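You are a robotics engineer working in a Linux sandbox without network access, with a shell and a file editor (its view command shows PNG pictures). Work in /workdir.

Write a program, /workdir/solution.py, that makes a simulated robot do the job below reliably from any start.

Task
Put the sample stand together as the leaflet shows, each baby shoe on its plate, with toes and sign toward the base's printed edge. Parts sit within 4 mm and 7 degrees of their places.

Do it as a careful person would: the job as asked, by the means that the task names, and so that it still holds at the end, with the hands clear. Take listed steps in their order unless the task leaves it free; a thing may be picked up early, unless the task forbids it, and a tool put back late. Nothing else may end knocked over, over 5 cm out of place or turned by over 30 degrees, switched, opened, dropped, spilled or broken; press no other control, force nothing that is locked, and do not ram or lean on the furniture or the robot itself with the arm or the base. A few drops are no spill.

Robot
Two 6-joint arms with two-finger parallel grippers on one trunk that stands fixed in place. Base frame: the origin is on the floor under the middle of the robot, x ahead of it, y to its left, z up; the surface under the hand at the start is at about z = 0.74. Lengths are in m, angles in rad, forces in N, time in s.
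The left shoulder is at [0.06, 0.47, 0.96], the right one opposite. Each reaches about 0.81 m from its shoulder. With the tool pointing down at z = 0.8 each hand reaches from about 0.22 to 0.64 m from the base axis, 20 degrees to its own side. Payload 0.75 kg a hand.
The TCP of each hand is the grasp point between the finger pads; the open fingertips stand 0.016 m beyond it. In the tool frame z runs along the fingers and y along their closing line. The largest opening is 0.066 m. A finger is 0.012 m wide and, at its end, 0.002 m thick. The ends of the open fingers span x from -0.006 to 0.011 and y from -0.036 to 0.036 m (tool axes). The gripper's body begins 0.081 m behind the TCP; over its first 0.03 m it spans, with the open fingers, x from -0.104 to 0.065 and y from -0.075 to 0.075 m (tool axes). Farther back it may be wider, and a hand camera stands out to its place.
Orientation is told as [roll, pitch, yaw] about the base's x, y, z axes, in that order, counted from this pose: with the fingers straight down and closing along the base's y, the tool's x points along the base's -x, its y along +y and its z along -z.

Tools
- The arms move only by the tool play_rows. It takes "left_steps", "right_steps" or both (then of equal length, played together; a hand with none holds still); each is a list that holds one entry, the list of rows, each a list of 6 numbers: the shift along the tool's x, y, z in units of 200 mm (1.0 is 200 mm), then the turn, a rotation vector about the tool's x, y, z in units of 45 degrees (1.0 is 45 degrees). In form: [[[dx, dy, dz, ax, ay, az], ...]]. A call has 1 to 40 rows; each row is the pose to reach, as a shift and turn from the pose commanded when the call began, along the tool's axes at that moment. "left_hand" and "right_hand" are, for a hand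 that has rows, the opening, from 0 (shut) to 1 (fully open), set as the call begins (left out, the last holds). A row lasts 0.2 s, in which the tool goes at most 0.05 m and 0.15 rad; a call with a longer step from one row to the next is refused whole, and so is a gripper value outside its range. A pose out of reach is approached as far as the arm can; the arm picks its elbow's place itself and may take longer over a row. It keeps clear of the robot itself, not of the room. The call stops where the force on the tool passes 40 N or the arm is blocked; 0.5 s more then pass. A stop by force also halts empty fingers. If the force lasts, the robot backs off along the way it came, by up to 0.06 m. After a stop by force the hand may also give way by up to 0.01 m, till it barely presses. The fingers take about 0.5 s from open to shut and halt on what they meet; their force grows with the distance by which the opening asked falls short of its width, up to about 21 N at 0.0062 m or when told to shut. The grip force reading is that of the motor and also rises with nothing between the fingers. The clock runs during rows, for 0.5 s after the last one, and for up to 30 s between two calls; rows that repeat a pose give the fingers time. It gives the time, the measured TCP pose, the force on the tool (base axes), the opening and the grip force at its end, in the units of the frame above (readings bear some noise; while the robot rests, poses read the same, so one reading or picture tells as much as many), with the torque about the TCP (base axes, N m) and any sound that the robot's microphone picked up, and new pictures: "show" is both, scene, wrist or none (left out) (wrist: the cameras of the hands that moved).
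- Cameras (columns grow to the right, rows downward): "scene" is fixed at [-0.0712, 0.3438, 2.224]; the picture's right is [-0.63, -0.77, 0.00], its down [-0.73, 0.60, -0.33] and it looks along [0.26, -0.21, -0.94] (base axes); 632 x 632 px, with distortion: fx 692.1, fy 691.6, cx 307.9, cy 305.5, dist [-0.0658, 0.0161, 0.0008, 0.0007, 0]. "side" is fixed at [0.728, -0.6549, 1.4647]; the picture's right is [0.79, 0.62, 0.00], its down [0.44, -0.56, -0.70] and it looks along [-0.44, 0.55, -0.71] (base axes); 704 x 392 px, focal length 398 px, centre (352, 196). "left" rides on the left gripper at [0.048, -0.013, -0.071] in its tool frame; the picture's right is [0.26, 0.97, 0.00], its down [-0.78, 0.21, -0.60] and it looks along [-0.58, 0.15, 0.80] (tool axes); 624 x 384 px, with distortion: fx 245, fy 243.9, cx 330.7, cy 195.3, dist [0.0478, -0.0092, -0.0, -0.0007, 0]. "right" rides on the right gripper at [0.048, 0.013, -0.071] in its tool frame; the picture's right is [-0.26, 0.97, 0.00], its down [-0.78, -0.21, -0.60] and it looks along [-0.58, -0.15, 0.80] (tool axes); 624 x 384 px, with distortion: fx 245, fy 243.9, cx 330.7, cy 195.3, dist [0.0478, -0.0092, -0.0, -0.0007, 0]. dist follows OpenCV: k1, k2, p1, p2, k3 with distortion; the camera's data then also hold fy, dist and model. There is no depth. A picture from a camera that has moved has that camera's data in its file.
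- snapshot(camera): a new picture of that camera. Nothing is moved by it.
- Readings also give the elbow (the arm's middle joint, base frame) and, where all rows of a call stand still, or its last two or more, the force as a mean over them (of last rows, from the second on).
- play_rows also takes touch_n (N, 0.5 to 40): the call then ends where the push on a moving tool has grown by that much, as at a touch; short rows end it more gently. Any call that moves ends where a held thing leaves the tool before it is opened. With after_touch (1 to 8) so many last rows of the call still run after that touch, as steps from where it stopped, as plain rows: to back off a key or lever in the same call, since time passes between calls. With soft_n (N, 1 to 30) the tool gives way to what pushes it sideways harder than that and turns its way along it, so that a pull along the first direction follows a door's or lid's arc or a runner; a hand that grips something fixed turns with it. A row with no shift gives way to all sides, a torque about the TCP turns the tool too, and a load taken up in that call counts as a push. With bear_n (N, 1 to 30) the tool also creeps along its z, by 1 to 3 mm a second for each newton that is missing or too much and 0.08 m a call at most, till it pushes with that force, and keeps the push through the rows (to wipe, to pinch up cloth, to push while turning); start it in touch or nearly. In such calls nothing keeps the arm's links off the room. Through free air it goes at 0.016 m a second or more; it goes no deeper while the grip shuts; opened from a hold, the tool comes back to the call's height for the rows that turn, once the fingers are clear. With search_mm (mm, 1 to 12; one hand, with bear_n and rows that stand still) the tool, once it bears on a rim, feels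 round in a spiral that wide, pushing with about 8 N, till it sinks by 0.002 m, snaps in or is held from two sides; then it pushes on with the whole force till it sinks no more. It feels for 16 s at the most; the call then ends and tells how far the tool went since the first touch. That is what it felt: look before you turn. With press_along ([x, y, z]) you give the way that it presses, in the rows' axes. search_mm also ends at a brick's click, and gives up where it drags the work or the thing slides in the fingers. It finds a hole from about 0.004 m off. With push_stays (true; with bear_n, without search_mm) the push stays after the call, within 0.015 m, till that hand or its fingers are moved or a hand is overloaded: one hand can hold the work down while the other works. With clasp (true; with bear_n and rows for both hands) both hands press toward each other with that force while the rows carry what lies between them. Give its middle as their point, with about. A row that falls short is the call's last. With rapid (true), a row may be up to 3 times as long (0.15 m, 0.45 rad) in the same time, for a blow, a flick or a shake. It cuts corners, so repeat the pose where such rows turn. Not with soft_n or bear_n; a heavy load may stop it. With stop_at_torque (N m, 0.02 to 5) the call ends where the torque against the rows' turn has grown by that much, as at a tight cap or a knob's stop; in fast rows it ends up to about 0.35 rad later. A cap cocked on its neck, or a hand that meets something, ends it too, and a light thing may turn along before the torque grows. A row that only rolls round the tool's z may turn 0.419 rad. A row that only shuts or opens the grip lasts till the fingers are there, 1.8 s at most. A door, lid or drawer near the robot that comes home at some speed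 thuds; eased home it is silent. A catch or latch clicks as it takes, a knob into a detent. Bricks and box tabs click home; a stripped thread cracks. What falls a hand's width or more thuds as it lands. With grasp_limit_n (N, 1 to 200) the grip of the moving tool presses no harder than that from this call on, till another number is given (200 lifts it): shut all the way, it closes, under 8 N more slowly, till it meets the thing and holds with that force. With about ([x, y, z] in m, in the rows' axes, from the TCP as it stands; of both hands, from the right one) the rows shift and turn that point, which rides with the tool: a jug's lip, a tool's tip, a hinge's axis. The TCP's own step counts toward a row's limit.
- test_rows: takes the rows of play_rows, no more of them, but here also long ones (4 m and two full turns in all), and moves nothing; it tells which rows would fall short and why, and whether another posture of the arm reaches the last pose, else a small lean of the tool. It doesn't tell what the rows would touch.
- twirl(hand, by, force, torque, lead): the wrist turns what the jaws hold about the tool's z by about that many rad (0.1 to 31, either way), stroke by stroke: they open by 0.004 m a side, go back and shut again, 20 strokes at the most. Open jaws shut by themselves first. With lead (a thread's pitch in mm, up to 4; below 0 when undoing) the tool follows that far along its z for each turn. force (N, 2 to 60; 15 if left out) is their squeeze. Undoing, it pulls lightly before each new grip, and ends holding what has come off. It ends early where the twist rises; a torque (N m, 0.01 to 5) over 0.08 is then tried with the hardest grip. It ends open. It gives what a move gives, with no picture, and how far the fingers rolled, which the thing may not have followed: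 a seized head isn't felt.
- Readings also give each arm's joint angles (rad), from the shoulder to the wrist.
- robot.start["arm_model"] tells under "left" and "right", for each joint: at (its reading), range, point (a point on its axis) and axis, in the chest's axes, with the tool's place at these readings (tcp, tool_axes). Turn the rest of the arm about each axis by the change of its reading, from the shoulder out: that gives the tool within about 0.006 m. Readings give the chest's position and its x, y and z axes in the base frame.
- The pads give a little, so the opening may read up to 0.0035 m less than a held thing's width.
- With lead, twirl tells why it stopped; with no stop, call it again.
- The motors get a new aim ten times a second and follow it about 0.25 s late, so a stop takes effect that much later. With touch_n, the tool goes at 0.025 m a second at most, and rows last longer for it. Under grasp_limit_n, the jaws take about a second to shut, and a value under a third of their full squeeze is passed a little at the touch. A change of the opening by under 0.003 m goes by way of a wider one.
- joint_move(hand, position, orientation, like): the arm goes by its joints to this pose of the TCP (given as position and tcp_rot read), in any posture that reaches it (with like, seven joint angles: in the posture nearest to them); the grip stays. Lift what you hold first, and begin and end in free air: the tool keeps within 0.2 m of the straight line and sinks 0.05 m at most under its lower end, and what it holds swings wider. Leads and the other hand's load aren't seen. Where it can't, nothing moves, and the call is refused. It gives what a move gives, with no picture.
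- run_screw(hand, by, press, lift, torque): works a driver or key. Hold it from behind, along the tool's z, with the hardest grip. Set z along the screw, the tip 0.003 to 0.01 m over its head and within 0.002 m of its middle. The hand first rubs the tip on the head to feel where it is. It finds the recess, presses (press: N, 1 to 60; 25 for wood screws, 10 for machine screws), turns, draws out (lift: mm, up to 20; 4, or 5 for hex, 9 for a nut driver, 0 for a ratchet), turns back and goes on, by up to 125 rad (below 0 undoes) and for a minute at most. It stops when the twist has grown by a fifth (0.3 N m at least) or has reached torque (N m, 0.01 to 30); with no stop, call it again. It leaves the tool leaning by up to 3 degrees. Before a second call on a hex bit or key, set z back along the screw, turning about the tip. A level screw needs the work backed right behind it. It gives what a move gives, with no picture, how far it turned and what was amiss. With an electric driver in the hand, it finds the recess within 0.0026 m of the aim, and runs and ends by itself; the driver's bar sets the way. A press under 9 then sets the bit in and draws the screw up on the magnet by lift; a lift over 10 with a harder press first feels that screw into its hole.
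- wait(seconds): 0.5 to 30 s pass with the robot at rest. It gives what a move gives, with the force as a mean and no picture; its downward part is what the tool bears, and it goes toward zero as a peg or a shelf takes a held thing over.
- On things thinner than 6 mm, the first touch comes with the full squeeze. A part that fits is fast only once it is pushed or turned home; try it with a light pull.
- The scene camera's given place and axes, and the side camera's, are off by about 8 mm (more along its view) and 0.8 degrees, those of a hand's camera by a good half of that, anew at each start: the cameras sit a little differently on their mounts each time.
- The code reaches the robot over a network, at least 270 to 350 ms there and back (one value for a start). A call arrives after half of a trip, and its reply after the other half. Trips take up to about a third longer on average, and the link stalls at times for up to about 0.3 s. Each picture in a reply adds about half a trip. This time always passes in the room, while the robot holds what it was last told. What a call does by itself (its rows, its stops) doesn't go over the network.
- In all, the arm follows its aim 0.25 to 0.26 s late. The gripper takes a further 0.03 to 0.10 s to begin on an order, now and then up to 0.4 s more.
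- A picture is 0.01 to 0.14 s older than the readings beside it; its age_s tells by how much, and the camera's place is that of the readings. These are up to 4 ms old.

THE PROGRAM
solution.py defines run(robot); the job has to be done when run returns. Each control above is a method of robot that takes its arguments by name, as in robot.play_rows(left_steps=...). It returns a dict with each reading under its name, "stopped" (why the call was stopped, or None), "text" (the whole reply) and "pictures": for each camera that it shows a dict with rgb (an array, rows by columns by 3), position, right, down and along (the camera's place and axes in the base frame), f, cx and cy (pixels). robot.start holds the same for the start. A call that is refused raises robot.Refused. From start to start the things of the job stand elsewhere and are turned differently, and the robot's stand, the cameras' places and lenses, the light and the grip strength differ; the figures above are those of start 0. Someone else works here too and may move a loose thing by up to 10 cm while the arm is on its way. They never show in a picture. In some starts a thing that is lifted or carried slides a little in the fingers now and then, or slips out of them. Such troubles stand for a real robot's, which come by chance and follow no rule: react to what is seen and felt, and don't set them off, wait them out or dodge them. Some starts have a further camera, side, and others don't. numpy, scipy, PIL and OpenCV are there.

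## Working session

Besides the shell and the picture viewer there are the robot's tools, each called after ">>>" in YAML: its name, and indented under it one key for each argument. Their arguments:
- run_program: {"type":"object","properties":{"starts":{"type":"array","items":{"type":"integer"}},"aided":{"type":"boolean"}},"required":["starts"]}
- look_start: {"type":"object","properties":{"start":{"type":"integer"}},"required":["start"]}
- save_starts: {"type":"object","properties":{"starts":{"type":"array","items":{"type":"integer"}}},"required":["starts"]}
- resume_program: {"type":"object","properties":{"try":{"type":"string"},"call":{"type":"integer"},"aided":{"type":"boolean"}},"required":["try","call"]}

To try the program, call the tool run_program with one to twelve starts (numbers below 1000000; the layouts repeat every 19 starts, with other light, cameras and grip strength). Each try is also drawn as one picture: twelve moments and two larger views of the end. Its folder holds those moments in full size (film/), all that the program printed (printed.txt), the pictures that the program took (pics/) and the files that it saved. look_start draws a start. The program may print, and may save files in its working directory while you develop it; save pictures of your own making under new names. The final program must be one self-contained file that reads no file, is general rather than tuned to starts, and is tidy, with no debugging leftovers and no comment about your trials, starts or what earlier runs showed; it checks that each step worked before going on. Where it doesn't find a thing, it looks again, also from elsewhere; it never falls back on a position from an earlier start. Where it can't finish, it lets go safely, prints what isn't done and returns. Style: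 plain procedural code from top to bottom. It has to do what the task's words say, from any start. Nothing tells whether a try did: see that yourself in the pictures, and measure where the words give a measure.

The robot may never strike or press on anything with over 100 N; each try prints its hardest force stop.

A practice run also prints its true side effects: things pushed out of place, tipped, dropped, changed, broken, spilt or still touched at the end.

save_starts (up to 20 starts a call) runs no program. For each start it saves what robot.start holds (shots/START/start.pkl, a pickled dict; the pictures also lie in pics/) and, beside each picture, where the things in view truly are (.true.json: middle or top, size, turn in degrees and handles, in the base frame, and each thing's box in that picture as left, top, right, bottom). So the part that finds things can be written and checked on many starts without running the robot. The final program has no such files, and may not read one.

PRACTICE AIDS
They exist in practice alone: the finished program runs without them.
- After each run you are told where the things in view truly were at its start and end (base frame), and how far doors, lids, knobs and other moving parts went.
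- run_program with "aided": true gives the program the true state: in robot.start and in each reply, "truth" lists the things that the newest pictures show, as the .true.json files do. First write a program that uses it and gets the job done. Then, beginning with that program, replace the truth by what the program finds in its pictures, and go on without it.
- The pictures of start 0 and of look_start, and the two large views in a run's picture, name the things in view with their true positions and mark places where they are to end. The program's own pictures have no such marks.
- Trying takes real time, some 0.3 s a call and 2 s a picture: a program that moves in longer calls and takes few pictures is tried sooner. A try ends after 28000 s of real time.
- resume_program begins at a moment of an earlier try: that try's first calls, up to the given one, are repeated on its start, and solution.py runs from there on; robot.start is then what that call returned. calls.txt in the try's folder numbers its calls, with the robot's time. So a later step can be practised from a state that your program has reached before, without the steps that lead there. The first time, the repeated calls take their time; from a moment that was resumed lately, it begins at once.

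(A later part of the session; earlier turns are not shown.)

```bash
cd /workdir && cat src/i_plan.py
```

```text
# ---------------------------------------------------------------- what goes where

PLATE_POSTS = {"low plate": "short post", "middle plate": "medium post", "high plate": "long post"}
SHOE_PLATES = {"yellow shoe": "low plate", "pink shoe": "middle plate", "blue shoe": "high plate"}
STEPS = [list(POST_LENGTH), ["sign post"], list(PLATE_POSTS), list(SHOE_PLATES), ["sign"]]


def seat_of(name):
    """The thing that a part is placed against when the stand is done, and the part's pose in it."""
    base, to_print = WORLD.things["base"], turn(Z, np.pi)
    if name in HOLES:
        return base, shift(*HOLES[name], HOLE_FLOOR)
    if name in PLATE_POSTS:
        post = PLATE_POSTS[name]
        return base, shift(*HOLES[post], HOLE_FLOOR + POST_LENGTH[post] - SOCKET_DEPTH) @ to_print
    if name == "sign":
        post = WORLD.things["sign post"]
        return post, shift(z=SLOT_FLOOR) @ (np.eye(4) if relative(post, base)[0, 0] > 0 else to_print)
    return WORLD.things[SHOE_PLATES[name]], shift(y=0.0007, z=PLATE_TOP)


def symmetries(kind):
    if kind in POST_LENGTH:
        spins = turn(Z, np.arange(4) * np.pi / 2)
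        return np.vstack([spins, spins @ shift(z=POST_LENGTH[kind]) @ turn(X, np.pi)])
    return turn(Z, np.arange(2 if kind == "sign post" else 1) * np.pi)


def goals_of(name):
    host, seat = seat_of(name)
    return where(host) @ seat @ symmetries(WORLD.things[name].kind)


# ---------------------------------------------------------------- grips

PINCH = np.array([0.003, 0, 0.008])
PITCHES = np.radians([*range(-70, 71, 10), *range(90, 271, 20)])
SLANT_PITCHES = np.radians([-30, -10, 10, 25, 40, 45, 50, 55, 60, 65, 70])
LIFT, HOVER = 0.04, 0.05
MOST_TROUBLES, HARD_SEAT = 12, 2.5


def slants(swings, rolls):
    return [(a * s, b * r) for a in swings for b in rolls for s in {1, -1 if a else 1} for r in {1, -1 if b else 1}]


def grip_spots(kind):
    """The opening to come with, and rows of point, heading, width, cost and slants (swing and roll, degrees)."""
    across, square, any_way = np.pi / 2, [(0, 0)], slants((0, 15, 30, 45), (0,))
    if kind in POST_LENGTH:
        return 0.036, [((0, 0, POST_LENGTH[kind] - down), heading, POST, cost, ways) for heading in (0, across)
                       for down, cost, ways in ((0.016, 0, square), (0.005, 1.0, any_way))]
    if kind == "sign post":
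        return 0.036, [((0, 0, z), heading, POST, cost, ways) for heading in (0, across)
                       for z, cost, ways in ((0.1, 0, square), (0.135, 0.15, any_way), (0.168, 0.5, square))]
    if kind == "plate":
        return OPENING, [((0, -0.012, 0.0165), across, 0.051, 0, slants((0, 10), (0, 8))),
                         ((0, -0.026, 0.0165), across, 0.05, 0.3, slants((0, 15), (0, 8))),
                         ((0, -0.046, 0.0185), across, 0.05, 1.0, slants((0, 15, 30), (0, 11))),
                         ((0, 0.038, 0.0165), across, 0.061, 7, square),
                         ((0, 0, 0.003), across, 0.028, 0, [(0, 180), (90, 180)])]
    if kind == "sign":
        mild, steep = slants((0, 8, 16), (0, 7, 14)), slants((12, 24), (12, 22))
        rows = [(x, (x / 0.06) ** 2, mild if abs(x) > 0.03 else square) for x in (-0.062, -0.04, -0.02, 0, 0.02, 0.04, 0.062)]
        return 0.046, [((x, 0, 0.052), 0, 0.005, cost, ways) for x, cost, ways in rows + [(-0.06, 4, steep), (0.06, 4, steep)]]
    return OPENING, [((0, -0.026, 0.032), across, 0.044, 0, slants((0, 15), (0, 12))),
                     ((0, -0.04, 0.032), across, 0.043, 0.3, slants((0, 25), (0, 12))),
                     ((0, 0.032, 0.017), across, 0.054, 1.5, square),
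                     ((0, 0.036, 0.021), across, 0.04, 0, slants((0,), (90,)))]


def hand_gaps(shape, hands, width):
    """For hand poses in a shape's frame: the gap from each of the hand's balls to the shape."""
    balls = hand_balls(width)
    centres = apply(hands, balls[:, :3])
    return np.min([(centres @ p[:, :3].T + p[:, 3]).max(-1) for p in shape.planes], 0) - balls[:, 3]


def backed_off(hands, distance):
    return hands @ shift(z=-distance)


def stand_off(shape, hands, opening):
    """How far back along its fingers a hand is well clear of the shape."""
    distances = np.arange(0.04, 0.131, 0.015)
    clear = np.array([hand_gaps(shape, backed_off(hands, d), opening).min(-1) > 0.016 for d in distances])
    return np.where(clear.any(0), distances[clear.argmax(0)], np.inf)


def make_grips(kind):
    """Poses of the hand in a part's frame: to come at, and once it holds.

    A slanted grip only serves to bring an awkward part to a better spot, except on the sign,
    which the fingers turn square.
    """
    shape, (opening, spots), rows = SHAPES[kind], grip_spots(kind), []
    for point, heading, width, cost, ways in spots:
        for (swing, roll), flip in [(way, flip) for way in np.radians(ways) for flip in (0, np.pi)]:
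            slanted = bool(swing or roll)
            pitches = SLANT_PITCHES if slanted else PITCHES
            spot, lean = shift(*point) @ turn(Z, heading + flip), turn(Y, -pitches) @ TOOL_DOWN @ shift(*-PINCH)
            hands = spot @ turn(Z, swing) @ turn(X, roll) @ lean
            held, rough = (spot @ lean, False) if kind == "sign" else (hands, slanted)
            shut = hand_gaps(shape, held, width + 0.008 * rough)
            fits = (shut.min(-1) > -0.0025) & (shut[:, -len(BODY_BALLS):].min(-1) > 0.004)
            room = hand_gaps(shape, backed_off(hands, np.arange(0, 0.061, 0.01)[:, None]), opening).min((0, 2))
            fits &= room > (0.004 if kind == "sign" else 0.001)
            backs = stand_off(shape, hands, opening)
            # The camera has to see a post's foot, so there the hand should lean to the camera's side.
            blind = np.minimum(pitches - 0.35, 0) / 0.6 if "post" in kind else np.minimum(pitches, 0) / 1.5
            costs = cost + np.minimum(blind**2, 3) + 0.3 * np.minimum(np.abs(pitches - 0.3), 1.5) ** 2
            costs += 2 * np.maximum(1 - room / (0.007 if kind == "sign" else 0.004), 0)
            slant = slanted + min(2 * abs(swing) + 5 * abs(roll), 5)
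            rows += [(hands[k], held[k], width, costs[k], slant, rough, backs[k]) for k in np.flatnonzero(fits & (backs < 1))]
    if "post" in kind:
        # A post that has fallen is taken with the very tips of the fingers.
        rows += [(backed_off(hand, 0.006), backed_off(held, 0.006), width, cost, 1, rough, back)
                 for hand, held, width, cost, slant, rough, back in rows if not slant and abs(hand[2, 2]) < 0.8]
    if kind in POST_LENGTH:
        over = symmetries(kind)[-1]
        rows += [(over @ hand, over @ held, *rest) for hand, held, *rest in rows]
    hand, held, width, cost, slant, rough, back = map(np.array, zip(*rows))
    return Bag(hand=hand, held=held, width=width, cost=cost, slant=slant, rough=rough, back=back,
               index=np.arange(len(rows)), opening=opening)


def some_grips(grips, chosen):
    return Bag(**{key: value if key == "opening" else value[chosen] for key, value in vars(grips).items()})


# ---------------------------------------------------------------- planning carries


def grip_costs(arm, places, grips, blocks, lift=LIFT, least=0.003, coming=False, fine=False):
    """For each place of a part and each grip: how awkward it is for the arm to come, hold and lift.

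    For fine work the elbow should be well bent: a stretched arm moves in jerks.
    """
    hands = places[:, None] @ (grips.hand if coming else grips.held)
    cost = np.full(hands.shape[:2], np.inf)
    near = joint_room(solve(arm.side, hands)) > 0.012
    hands, back = hands[near], np.broadcast_to(grips.back, near.shape)[near]
    q = solve(arm.side, np.array([hands, backed_off(hands, back / 2), backed_off(hands, back), shift(z=lift) @ hands]))
    room = np.where(np.abs(q - q[0]).max((0, 2), initial=0) < 1, joint_room(q).min(0), -1)
    gaps = np.where(room > 0, 0.06, -1)
    if blocks and (room > 0).any():
        gaps[room > 0] = clearance(*robot_balls(arm.side, q[:, room > 0], grips.opening), blocks).min(0)
    awkward = 2 * np.maximum(1 - room / 0.33, 0) ** 2 + 2 * np.maximum(1 - gaps / 0.016, 0) ** 2
    awkward += 3 * fine * np.maximum(1 - bend_of(q[0]) / 0.6, 0) ** 2
    cost[near] = np.where(gaps > least, awkward, np.inf)
    return cost


def table_places(part, blocks):
    """Free poses for a part, upright, among the spots where things stood at first."""
    dice, count = np.random.default_rng(part.troubles), 2500
    hull = ConvexHull(WORLD.table_spots).equations
    spots = dice.uniform(WORLD.table_spots.min(0), WORLD.table_spots.max(0), (count, 2))
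    places, balls = shift(*spots.T, TABLE) @ turn(Z, dice.uniform(-np.pi, np.pi, count)), skin(part.shape)
    free = clearance(apply(places, balls[:, :3]), balls[:, 3], blocks, table=False) > 0.018
    free &= (spots @ hull[:, :2].T + hull[:, 2]).max(1) < 0.01
    far = np.linalg.norm(spots - (0.3, 0.45 if middle(part)[1] > 0.2 else 0.0), axis=1) + dice.uniform(0, 0.3, count)
    return places[free][np.argsort(far[free])[:140]]


def air_places(part):
    dice, count = np.random.default_rng(part.troubles), 600
    spots = dice.uniform((0.3, -0.15, 0.93), (0.48, 0.1, 1.08), (count, 3))
    tilts = Rotation.from_rotvec(dice.normal(0, 1, (count, 3)) * dice.choice([0.25, 1.2], (count, 1))).as_matrix()
    return pose(tilts, spots) @ turn(Z, dice.uniform(-np.pi, np.pi, count))


def sharing_costs(grips, air):
    """For a hand's grip and the other hand's: how awkward it is to pass the part from one to the other."""
    fingers = [(3, side * (grips.opening * 500 + y), z, r) for side in (-1, 1)
               for y, z, r in ((2, 10, 7), (6, -4, 11), (12, -25, 17), (18, -60, 27))]
    balls = np.vstack([np.array(fingers) / 1000, BODY_BALLS])
    centres = apply(grips.held, balls[:, :3])
    gaps = np.array([ball_gaps(c, balls[:, 3], centres, balls[:, 3]) for c in centres])
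    both = np.full(gaps.shape, np.inf)
    for left, right in zip(*air):
        both = np.minimum(both, left[:, None] + right)
    costs = 4 + 3 * np.maximum(1 - gaps / 0.025, 0) + grips.cost / 2
    return np.where((gaps > 0.008) & (grips.slant == 0), costs, np.inf) + np.array([both, both.T])


def passing_place(part, giver, grips, aloft, blocks):
    """The best of these poses in the air for passing a part from the first grip to the second."""
    costs = sum(grip_costs(arm, aloft, some_grips(grips, [k]), blocks, 0, 0.025)[:, 0]
                for k, arm in enumerate((giver, other_arm(giver))))
    balls = skin(part.shape)
    costs[clearance(apply(aloft, balls[:, :3]), balls[:, 3], blocks) < 0.035] = np.inf
    return aloft[np.argmin(costs - aloft[:, 2, 2] / 2 + 3 * aloft[:, 2, 3])] if costs.min() < np.inf else None


def failure_costs(part, what, grips):
    """For each arm and grip: the added cost of having failed at this step with a like grip."""
    costs = np.zeros((2, len(grips.cost)))
    for failed, side, hand in part.failures:
        costs[SIDES.index(side)] += 2 * (failed == what) * (np.abs(grips.hand - hand).max((1, 2)) < 0.2)
    return costs


def next_step(part, goals, least=0.003):
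    """The first step of the cheapest way to bring a part to one of these poses.

    The step is "pick" (with grip), or with the part in hand "seat" (at the goal with this
    index), "put" (at a place on the table) or "pass" (at a place, to the other hand's grip).
    It is None if there is no way, even with less clearance than least.
    """
    grips, blocks, arms = WORLD.grips[part.kind], obstacles(part), list(WORLD.arms.values())
    holder = holder_of(part)
    if holder:
        grips = some_grips(grips, np.r_[part.grip.index, np.flatnonzero(grips.slant == 0)])
        grips.held[0] = inverse(part.local)
        start = np.full((2, len(grips.cost)), np.inf)
        start[SIDES.index(holder.side), 0] = 0
    else:
        start = np.array([grip_costs(arm, where(part)[None], grips, blocks, LIFT, least, coming=True)[0] for arm in arms])
        start += grips.cost + grips.slant + failure_costs(part, "pick", grips)
        chosen = np.union1d(np.flatnonzero(grips.slant == 0), np.argsort(start)[:, :25])
        grips, start = some_grips(grips, chosen), start[:, chosen]
    seat = np.array([grip_costs(arm, goals, grips, blocks, HOVER, least, fine=True) for arm in arms])
    seat += np.where(grips.rough, np.inf, grips.cost) + failure_costs(part, "seat", grips)[:, None]
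    options = [seat.min(1)]
    if (start + options[0]).min() > (5 if holder else 3.5) and start.min() < np.inf:
        places, aloft = table_places(part, blocks) if part.kind != "sign" else goals[:0], air_places(part)
        put = np.array([grip_costs(arm, places, grips, blocks, LIFT, least) for arm in arms]) + grips.cost / 2
        shared = sharing_costs(grips, [grip_costs(arm, aloft, grips, None, 0) for arm in arms])
        for _ in range(3):
            rest = np.min(options, 0)
            onward = (put + (rest + grips.slant)[:, None]).min((0, 2), initial=np.inf)
            by_table = put + onward[:, None] + 2 + (part.kind == "sign post") + part.puts
            by_hand = shared + rest[::-1, None]
            options = [options[0], by_table.min(1, initial=np.inf), by_hand.min(2)]
    total = start + np.array(options)
    way, side, index = np.unravel_index(total.argmin(), total.shape)
    step = Bag(what=("seat", "put", "pass")[way] if holder else "pick", arm=arms[side], cost=total.min())
    if step.cost == np.inf:
        step.what = None
    elif step.what == "pick":
        step.grip = some_grips(grips, index)
    elif step.what == "seat":
        step.index = seat[side, :, 0].argmin()
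    elif step.what == "put":
        step.place = places[by_table[side, :, 0].argmin()]
    else:
        for taken in np.argsort(by_hand[side, 0])[:12]:
            step.grip, step.place = some_grips(grips, taken), passing_place(part, holder, some_grips(grips, [0, taken]), aloft, blocks)
            if step.place is not None and by_hand[side, 0, taken] < np.inf:
                return step
        step.what = None
    if step.what is None and least > (-0.004 if holder else 0):
        return next_step(part, goals, least - 0.004)
    return step


def way_down(part):
    """The step that puts a held part on the table, wherever that is easiest."""
    arm, blocks = holder_of(part), obstacles(part)
    places = table_places(part, blocks)
    grip = Bag(held=inverse(part.local)[None], back=part.grip.back, opening=part.grip.opening)
    costs = grip_costs(arm, places, grip, blocks, least=-0.005)
    return Bag(what="put" if costs.min() < np.inf else None, arm=arm, place=places[costs.argmin()])


def worst_seat(move):
    """How awkward the worst seat of a plate or a shoe would be, were the base moved like this."""
    posts, worst = [(SHAPES[name].boxes, move @ goals_of(name)[0]) for name in HOLES], 0
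    for shoe, plate in SHOE_PLATES.items():
        seats = move @ goals_of(plate)
        for kind, places in (("plate", seats), (shoe, seats @ seat_of(shoe)[1])):
            grips = some_grips(WORLD.grips[kind], WORLD.grips[kind].slant == 0)
            costs = [grip_costs(arm, places, grips, posts, HOVER, 0, fine=True) + grips.cost for arm in WORLD.arms.values()]
            worst = max(worst, np.min(costs))
    return worst


def base_move(arm, post):
    """A short, clear shift of the base that brings all seats within reach; None if none is needed or helps."""
    base, best = WORLD.things["base"], (worst_seat(UPRIGHT) - 1, None)
    if best[0] < HARD_SEAT:
        return None
    blocks = obstacles(post, base, *riders_of(base))
    rim = apply(where(base), base.shape.edges[:, :3] - 0.01 * Z)
    for length, heading in product((0.02, 0.03, 0.04), np.radians(range(90, 271, 20))):
        move = shift(length * np.cos(heading), length * np.sin(heading))
        hand = robot_balls(arm.side, solve(arm.side, move @ where(arm)), OPENING)
        if min(clearance(apply(move, rim), 0, blocks, table=False), clearance(*hand, blocks) - 0.012) > 0.008:
            best = min(best, (worst_seat(move) + 30 * length, move), key=lambda choice: choice[0])
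    return best[1]


def easiest(names):
    """Of the parts that a step leaves free in their order, the one to do next, and its first step.

    One that has fallen on the base goes first, before others are set in over it.
    """
    things, best = WORLD.things, (np.inf, None)
    on_base = {name: box_gaps(relative(things[name], things["base"])[:3, 3] * (1, 1, 0), SHAPES["base"].boxes) < 0.01 for name in names}
    for rank, name in enumerate(sorted(names, key=lambda name: not on_base[name])):
        role = names[0] if name in PLATE_POSTS else name
        if things[name].known and things[name].troubles < MOST_TROUBLES and best[0] > 1.5:
            step = next_step(things[name], goals_of(role))
            worth = step.cost + 0.7 * rank * (name in SHOE_PLATES) + 0.5 * things[name].troubles - 20 * on_base[name]
            if step.what and worth < best[0]:
                best = worth, name, role, step
    if not best[1]:
        raise Defeat("no way is left to place: " + ", ".join(names))
    _, name, role, step = best
    # The plates are all alike: whichever is easiest goes on the lowest free post.
    things[name], things[role] = things[role], things[name]
    things[name].name, things[role].name = name, role
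    return things[role], step
```

```bash
cd /workdir && cat src/j_act.py
```

```text
# ---------------------------------------------------------------- taking hold and letting go

SLIDE = spread((0.004, 0.08, 0.004), (0.005, 0.0002, 0.005))


def confirm(arm, thing, reply=None):
    """Look at a thing that the hand is about to go near; it may have been moved, or misjudged from afar."""
    views = look(arm, reply, skip=thing)
    spins = np.pi / 8 * np.array((-3, -2, -1, 1, 2, 3, 4) if thing.kind == "sign post" else (-1, 1, 2) if thing.kind in POST_LENGTH else ())
    if not track_afresh(views, thing, thing.local @ turn(Z, spins), spread((0.01, 0.01, 0.12), (0.005, 0.005, 0.002)), loyalty=0.06):
        thing.lost = True
        raise Trouble(f"the {thing.name} isn't seen where it was")


def pinch_in(part):
    """The pose, in a held part, of the spot between the finger pads."""
    return inverse(part.local) @ shift(*PINCH)


def in_fingers(arm, grip):
    return arm.width > grip.width - (0.007 if grip.width > 0.01 else 0.003)


def check_hold(arm, part, reply=None):
    """Look with a part in hand, and take in whether it has slid in the fingers."""
    if not in_fingers(arm, part.grip):
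        raise Trouble(f"the {part.name} is no longer in the {arm.name}")
    views = look(arm, reply, skip=part)
    sunk = pose(position=np.outer((0.008, 0.016, -0.008), -where(arm)[2, :3])) @ part.local
    if not track_afresh(views, part, sunk, SLIDE, pinch_in(part), loyalty=0.04):
        part.misses += 1
        if part.misses == 3:
            part.lost = True
            raise Trouble(f"the {part.name} isn't seen in the {arm.name}")


def take_hold(arm, part, grip):
    """Come at a part, looking again on the way, and shut the fingers on it."""
    goal = lambda back: backed_off(where(part) @ grip.hand, back)
    planned = where(part)

    def as_planned(reply):
        confirm(arm, part, reply)
        distance, angle = apart(planned, where(part))
        return distance < 0.015 and angle < 0.12

    if not as_planned(travel(arm, goal(grip.back + 0.01), grip.opening, show="wrist", rest=3)):
        return False
    if not as_planned(glide(arm, [goal(grip.back)], show="wrist")):
        return False
    arm.near = True
    look(arm, glide(arm, [goal(0.018)], show="wrist"))
    if part.seen is False and not as_planned(None):
        back_away(arm, grip.back)
        return False
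    settle(arm, goal(0.018), PINCH, 0.002, 2)
    settle(arm, goal(0), PINCH, 0.0008, 3)
    set_fingers(arm, 0)
    if not in_fingers(arm, grip) or arm.width > grip.width + (0.012 if grip.rough else 0.004 if grip.width > 0.02 else 0.0015):
        part.lost = not holder_of(part)
        raise Trouble(f"the {arm.name} has missed the {part.name}")
    attach(part, arm)
    part.grip, part.placed, part.misses = grip, False, 0
    # The fingers bring the part to their middle and, unless the grip is rough, turn it square.
    pinch, slant = pinch_in(part), np.abs(to_twist(inverse(grip.hand) @ grip.held)).max()
    loosen(part, spread((0.03 + slant, 0.01, 0.04 + slant), (0.0003, 0.003, 0.0003)), pinch)
    if not grip.rough:
        held = grip.held @ shift(*PINCH)
        miss = to_twist(inverse(held) @ pinch)
        soft = 3 if "shoe" in part.kind else 1
        measure((adjoint(inverse(pinch)) @ sensitivity(part, arm))[[0, 2, 4]], miss[[0, 2, 4]], np.multiply((0.012, 0.012, 0.0005), soft))
    return True


def pick(arm, part, grip):
    make_way(arm)
    if take_hold(arm, part, grip):
        up = where(part)[:3, 2] if part.kind == "sign" else Z
        reply = glide(arm, [shift(*up * LIFT) @ where(arm)], 0.004, show="wrist")
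        arm.near = False
        if grip.rough:
            pinch = pinch_in(part)
            turned = [part.local @ pose(position=pinch[:3, 3]) @ turn(Z, spin) @ pose(position=-pinch[:3, 3])
                      for spin in np.radians((0, -15, 15, -30, 30))]
            track_afresh(look(arm, reply, skip=part), part, turned, spread((0.06, 0.04, 0.1), 0.001), pinch)
        check_hold(arm, part, reply)


def back_away(arm, distance):
    """Draw the hand back along its fingers, or else straight up."""
    ways = [backed_off(where(arm), distance), shift(z=distance) @ where(arm), shift(z=0.02) @ backed_off(where(arm), 0.02)]
    rooms = [joint_room(solve(arm.side, straight(where(arm), way, 0.01))).min() for way in ways]
    reply = glide(arm, [ways[np.argmax(np.minimum(rooms, -0.03))]], 0.007, show="wrist")
    arm.near = False
    return reply


def let_go(arm, part, support):
    """Open the fingers and draw back; the part now rests on the support (None is the table)."""
    attach(part, support)
    loosen(part, spread(0.025, (0.0008, 0.0008, 0.002)))
    set_fingers(arm, part.grip.opening)
    return back_away(arm, part.grip.back)


def carry(arm, part, place):
    """Bring the part in hand to a pose."""
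    make_way(arm)
    check_hold(arm, part, travel(arm, place @ inverse(part.local), show="wrist", rest=3))


def put(arm, part, place):
    """Stand a part on the table, to take it up again with a better grip."""
    part.puts += 1
    carry(arm, part, shift(z=LIFT) @ place)
    arm.near = True
    check_hold(arm, part, glide(arm, [shift(z=0.008) @ place @ inverse(part.local)], show="wrist"))
    glide(arm, [shift(z=0.005) @ place @ inverse(part.local)])
    glide(arm, [shift(z=-0.002) @ place @ inverse(part.local)], 0.001, free=False)
    reply = let_go(arm, part, None)
    believe(part, None, place, spread((0.002, 0.002, 9), (9, 9, 0.0003)))
    confirm(arm, part, reply)


def pass_over(giver, part, place, grip):
    """Hold the part out for the other hand, and let go once that has it."""
    carry(giver, part, place)
    taker, first = other_arm(giver), part.grip
    loosen(part, spread(0.004, 0.0005))
    if take_hold(taker, part, grip):
        set_fingers(giver, first.opening)
        back_away(giver, first.back)
        taker.near = False
        park(giver)
        loosen(part, SLIDE / 4, pinch_in(part))
        check_hold(taker, part)


# ---------------------------------------------------------------- setting parts in


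def entry_of(name):
    """How a part goes in: tilted, it dips a corner short of the opening and slides on till it catches.

    A post rocks in its hole and goes along with the slide, so the slide has to outrun it.
    """
    diagonals, depth = [(1, 1), (-1, -1), (1, -1), (-1, 1)], BASE_TOP - HOLE_FLOOR
    rock = lambda length: (HOLE - POST) / depth * (length - depth / 2)
    if name in HOLES:
        return Bag(depth=depth, tilt=0.14, dip=0.0016, ways=diagonals, short=0.0016, past=0.0012)
    if name in PLATE_POSTS:
        past = rock(POST_LENGTH[PLATE_POSTS[name]]) + 0.0015
        return Bag(depth=SOCKET_DEPTH, tilt=-0.14, dip=0.0028, ways=diagonals, short=0.0022, past=past)
    return Bag(depth=SIGN_POST_TOP - SLOT_FLOOR, tilt=0.2, dip=0.001, ways=[(0, 1), (0, -1)], short=0.0015,
               past=rock(SIGN_POST_TOP) + 0.001)


def sight_host(arm, part, host, reply):
    check_hold(arm, part, reply)
    for thing in (WORLD.things["base"], host):
        if thing.seen is False and thing.misses > 1 and not host.seen:
            thing.lost = True
            raise Trouble(f"the {thing.name} isn't seen where it was")


def nearest_symmetry(part):
    host, seat = seat_of(part.name)
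    return min(symmetries(part.kind), key=lambda symmetry: apart(seat @ symmetry, relative(part, host))[1])


def offset_from_seat(part):
    """The twist from the nearest of a part's proper poses to its pose, in the axes of its seat."""
    host, seat = seat_of(part.name)
    return to_twist(inverse(seat) @ relative(part, host) @ inverse(nearest_symmetry(part)))


def is_seated(part):
    """What sits in a hole or socket can't be off sideways, so there the pictures get more leeway."""
    off = offset_from_seat(part)
    sideways = 0.003 if part.name in SHOE_PLATES or part.name == "sign" else 0.006
    return np.hypot(*off[3:5]) < sideways and abs(off[5]) < 0.0035 and np.linalg.norm(off[:3]) < 0.1


def take_as_upright(part):
    """A post rights itself in its hole, and the plate with it; both may stay turned a little."""
    base, seat = seat_of(part.name)
    spin = turn(Z, np.clip(offset_from_seat(part)[2], -0.09, 0.09) * (part.kind not in POST_LENGTH))
    relocate(part, base, seat @ spin @ nearest_symmetry(part), spread((0.005, 0.005, 0.02), 0.0003))


def accept(part):
    """Note whether a part that is out of hand sits in its place."""
    host, part.placed = seat_of(part.name)[0], is_seated(part)
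    if part.placed and host.kind == "base":
        take_as_upright(part)
    elif part.placed:
        attach(part, host)
    return part.placed


def beside_slot(arm, sign, post):
    """Whether the sign has come down beside its post, which has given way."""
    leans = post.local @ shift(z=0.01) @ turn(X, (-0.042, 0.042)) @ shift(z=-0.01)
    track_afresh(look(arm, skip=post), post, leans, spread(0.005, 0.0002), loyalty=0.1)
    off = offset_from_seat(sign)
    take_as_upright(post)
    return abs(off[4]) > 0.005 or off[5] < -0.003


def insert(arm, part, symmetry):
    """Work the part in hand into its hole, socket or slot, and push it home."""
    (host, seat), entry = seat_of(part.name), entry_of(part.name)
    mouth = lambda: where(host) @ seat @ shift(z=entry.depth)
    foot = lambda: (inverse(mouth()) @ where(part) @ inverse(symmetry))[:3, 3]
    foot_in_hand = lambda: (part.local @ inverse(symmetry))[:3, 3]

    def hand_at(way, along, z, tilt=1.0, spin=0.0):
        lean = turn(unit(np.cross(Z, (*way, 0))), entry.tilt * tilt) @ turn(Z, spin)
        return mouth() @ shift(*np.multiply(way, along), z) @ lean @ symmetry @ inverse(part.local)

    def feel_for_opening(way, short, past):
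        """Touch down; then slide with hardly any weight, since friction would hold the part, and press."""
        glide(arm, [hand_at(way, short, -0.0015)], 0.001, free=False)
        sunk, along = max(foot()[2] - 0.0012, -0.002), np.full(2, past + 0.0008)
        for spin in (0, 0.03, -0.03):
            glide(arm, [hand_at(way, along, foot()[2] - 0.0006, spin=spin)], 0.0007, free=False)
            glide(arm, [hand_at(way, past - 0.0007, -0.004, spin=spin)], 0.001, free=False)
            if foot()[2] < min(sunk, -0.0007):
                return True
            if np.max(foot()[:2] * way) > past + 0.001:
                break
            along = along + np.clip(0.7 * (past - foot()[:2] * way), 0, 0.002)
        return False

    def push_home(way):
        """Go down till the part stops; True if that is at about the right depth."""
        for _ in range(9):
            was = foot()[2]
            glide(arm, [hand_at(way, 0, np.clip(-entry.depth - 0.0025, was - 0.006, was - 0.003), 0)], 0.002, free=False)
            if foot()[2] > was - 0.001:
                return foot()[2] < 0.005 - entry.depth
        return False

    for attempt in range(4):
        q = solve(arm.side, np.array([hand_at(way, 0, 0) for way in entry.ways]))
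        gaps = clearance(*robot_balls(arm.side, q, arm.width), obstacles())
        ease = np.minimum(joint_room(q) / 0.15, 1) + np.minimum(gaps / 0.012, 1) + np.minimum(bend_of(q) / 0.6, 1)
        ease[(attempt + part.troubles) % len(q)] += 0.3
        way, wider = entry.ways[ease.argmax()], 0.0004 * attempt
        short, past, over = -entry.short - wider, entry.past + wider, entry.dip + 0.003
        sight_host(arm, part, host, glide(arm, [hand_at(way, short, over + 0.006)], show="wrist"))
        arm.near = True
        sight_host(arm, part, host, glide(arm, [hand_at(way, short, over)], show="wrist"))
        settle(arm, hand_at(way, short, over), foot_in_hand(), 0.0005)
        if feel_for_opening(way, short, past):
            glide(arm, [hand_at(way, past / 3, -0.006, 0.3), hand_at(way, 0, -0.0075, 0)], 0.0015, free=False)
            if part.kind == "sign":
                check_hold(arm, part)
                settle(arm, hand_at(way, 0, -0.009, 0), foot_in_hand(), 0.0007, 3, free=False)
            home = push_home(way)
            if part.kind == "plate":
                check_hold(arm, part)
                home = foot()[2] < 0.003 - entry.depth or push_home(way)
            if home and not (part.kind == "sign" and beside_slot(arm, part, host)):
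                return
        rise(arm, over + 0.004 - foot()[2], 0.003)
    raise Trouble(f"the {part.name} doesn't go in")


def lower_shoe(arm, shoe):
    """Set the shoe down on its plate, again if it is seen to have come down off its spot."""
    plate, seat = seat_of(shoe.name)
    hand_at = lambda z: where(plate) @ seat @ shift(z=z) @ inverse(shoe.local)
    sight_host(arm, shoe, plate, glide(arm, [hand_at(0.025)], show="wrist"))
    arm.near = True
    for _ in range(3):
        sight_host(arm, shoe, plate, glide(arm, [hand_at(0.01)], 0.005, show="wrist"))
        settle(arm, hand_at(0.009), shoe.local[:3, 3], 0.0006)
        check_hold(arm, shoe, glide(arm, [hand_at(-0.0012)], 0.0015, free=False, show="wrist"))
        off = offset_from_seat(shoe)
        if np.hypot(*off[3:5]) < 0.0016 and off[5] < 0.0025:
            break


def draw_base_near(arm, post):
    """Where a seat is out of reach, slide the base a little, once, by the post that is still in hand.

    The arm gives way, and the post leans, by about a centimetre each before the base slides.
    """
    base, move = WORLD.things["base"], None if WORLD.base_drawn else base_move(arm, post)
    if move is None:
        return
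    make_way(arm)
    goal, hand, held, WORLD.base_drawn = move @ where(base), relative(arm, base), post.local, True
    for _ in range(3):
        rest, start = (goal - where(base))[:2, 3], where(arm)
        if rest @ unit(move[:2, 3]) < 0.005:
            break
        reply = glide(arm, [shift(*rest + 0.01 * unit(rest)) @ start], 0.002, free=False, show="wrist")
        base.local = shift(*(where(arm) - start)[:2, 3]) @ base.local
        loosen(base, spread((0, 0, 0.05), (0.006, 0.006, 0)), shift(*HOLES[post.name]))
        loosen(post, SLIDE, pinch_in(post))
        confirm(arm, base, reply)
    settle(arm, where(base) @ hand, PINCH, 0.0015, 3, free=False)
    relocate(post, arm, held, spread(0.03, 0.002))


def set_in(arm, part, index):
    """Carry a part to its seat, set it in, let go and check."""
    (host, seat), symmetry = seat_of(part.name), symmetries(part.kind)[index]
    carry(arm, part, shift(z=HOVER) @ where(host) @ seat @ symmetry)
    watch(arm, part, shift(z=0.015) @ where(host) @ seat @ symmetry, WORLD.things.get(PLATE_POSTS.get(part.name), host))
    sight_host(arm, part, host, None)
    if part.name in SHOE_PLATES:
        lower_shoe(arm, part)
    else:
        insert(arm, part, symmetry)
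    if part.name == "medium post":
        draw_base_near(arm, part)
    look(arm, let_go(arm, part, host))
    if not part.seen:
        look_over(arm, part, 1, (0.12, 0.22))
    if not part.seen:
        confirm(arm, part)
    if not accept(part):
        raise Trouble(f"the {part.name} isn't in its place")


# ---------------------------------------------------------------- the job


def held_part():
    return next((thing for thing in WORLD.things.values() if holder_of(thing)), None)


def not_done():
    return [name for names in STEPS for name in names if name not in WORLD.things or not WORLD.things[name].placed]


def recover():
    """After a trouble: note if the part has left the fingers, and get the hands into free air."""
    for arm in WORLD.arms.values():
        if not arm.in_step:
            get_in_step(arm)
        part = held_part()
        if part and part.parent is arm and not in_fingers(arm, part.grip):
            attach(part, None)
            part.known, part.lost = False, True
        try:
            if load_of(arm) is not None:
                if arm.near:
                    rise(arm, 0.03, 0.004)
            else:
                if arm.near or arm.width < 0.028:
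                    set_fingers(arm, np.clip(arm.width + 0.02, 0.036, OPENING))
                if arm.near:
                    back_away(arm, 0.06)
        except Trouble as trouble:
            print(trouble)
            if not arm.in_step:
                get_in_step(arm)
        arm.near = False


def find_lost():
    """Search for whatever has fallen or isn't seen where it was; if that is on the stand, for the base first."""
    things = list(WORLD.things.values())
    WORLD.things["base"].lost |= any(thing.lost and thing.placed for thing in things)
    for thing in things:
        loose = thing.known and thing.parent is None and thing.kind not in ("leaflet", "block")
        if loose and thing.misses > 3 or thing.lost and not holder_of(thing) and thing.troubles < MOST_TROUBLES:
            if thing.parent:
                attach(thing, None)
                thing.known = thing.placed = False
            if not find_again(thing):
                print(f"the {thing.name} isn't found")
                thing.troubles += 4
            elif thing.name in not_done():
                accept(thing)
            thing.lost, thing.misses = not thing.known, 0


def choose_step():
    """The part to work on, in the leaflet's order, and what to do with it. A part whose turn it isn't is put down."""
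    todo, part = [[name for name in names if name in not_done()] for names in STEPS], held_part()
    names = next(filter(None, todo))
    if part is None:
        return easiest(names)
    if part.troubles >= MOST_TROUBLES:
        raise Defeat(f"the {part.name} won't come to its place")
    return part, next_step(part, goals_of(part.name)) if part.name in names and not part.lost else way_down(part)


def assemble():
    """Take step after step till every part is in its place."""
    for _ in range(100):
        part = step = None
        try:
            find_lost()
            if not not_done():
                return
            part, step = choose_step()
            if step.what == "pick":
                pick(step.arm, part, step.grip)
            elif step.what == "put":
                put(step.arm, part, step.place)
            elif step.what == "pass":
                pass_over(step.arm, part, step.place, step.grip)
            elif step.what == "seat":
                set_in(step.arm, part, step.index)
            else:
                raise Trouble(f"no way is seen to go on with the {part.name}")
        except Trouble as trouble:
            print(trouble)
            recover()
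            if part:
                part.troubles += 1
                if step.what in ("pick", "seat") and not any(thing.lost for thing in WORLD.things.values()):
                    part.failures.append((step.what, step.arm.side, (step if step.what == "pick" else part).grip.hand))
    raise Defeat("too many steps have failed")


def check_stand():
    """Look the stand over with both hands, and mark the shoes and the sign if they are out of place."""
    parts = [WORLD.things[name] for name in (*SHOE_PLATES, "sign")]
    points, views, seen = np.vstack([edge_points(part, 25) for part in parts]), [], set()
    for part in parts:
        loosen(part, spread(0.01, 0.001))
    for arm in WORLD.arms.values():
        make_way(arm)
        for _ in range(2):
            views += look_at(arm, points, (0.2, 0.3), views, subjects=parts)
            seen |= {part for part in parts if part.seen}
    for part in parts:
        if part not in seen and part.misses:
            arm = nearest_arms(middle(part))[0]
            make_way(arm)
            part.lost = not track_afresh(look_over(arm, part, 1, (0.14, 0.24)), part, [part.local], spread(0.06, 0.005))
        part.placed = not part.lost and is_seated(part)


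def clear_hands():
    """Put down what is still held, and draw the arms back."""
    recover()
    if part := held_part():
        put(part.parent, part, way_down(part).place)
    make_way(WORLD.arms["left"])
    park(WORLD.arms["left"])


def run(robot):
    try:
        get_ready(robot)
        WORLD.grips = {kind: make_grips(kind) for kind in (*HOLES, "plate", *SHOE_PLATES, "sign")}
        find_everything()
        for _ in range(3):
            assemble()
            check_stand()
            if not not_done():
                break
    except (Trouble, Defeat, robot.Refused) as reason:
        print(f"stopped: {reason}")
    try:
        clear_hands()
    except (Trouble, robot.Refused) as reason:
        print(f"the hands may not be clear: {reason}")
    print("not in place: " + ", ".join(not_done()) if not_done() else "the stand is put together")
```

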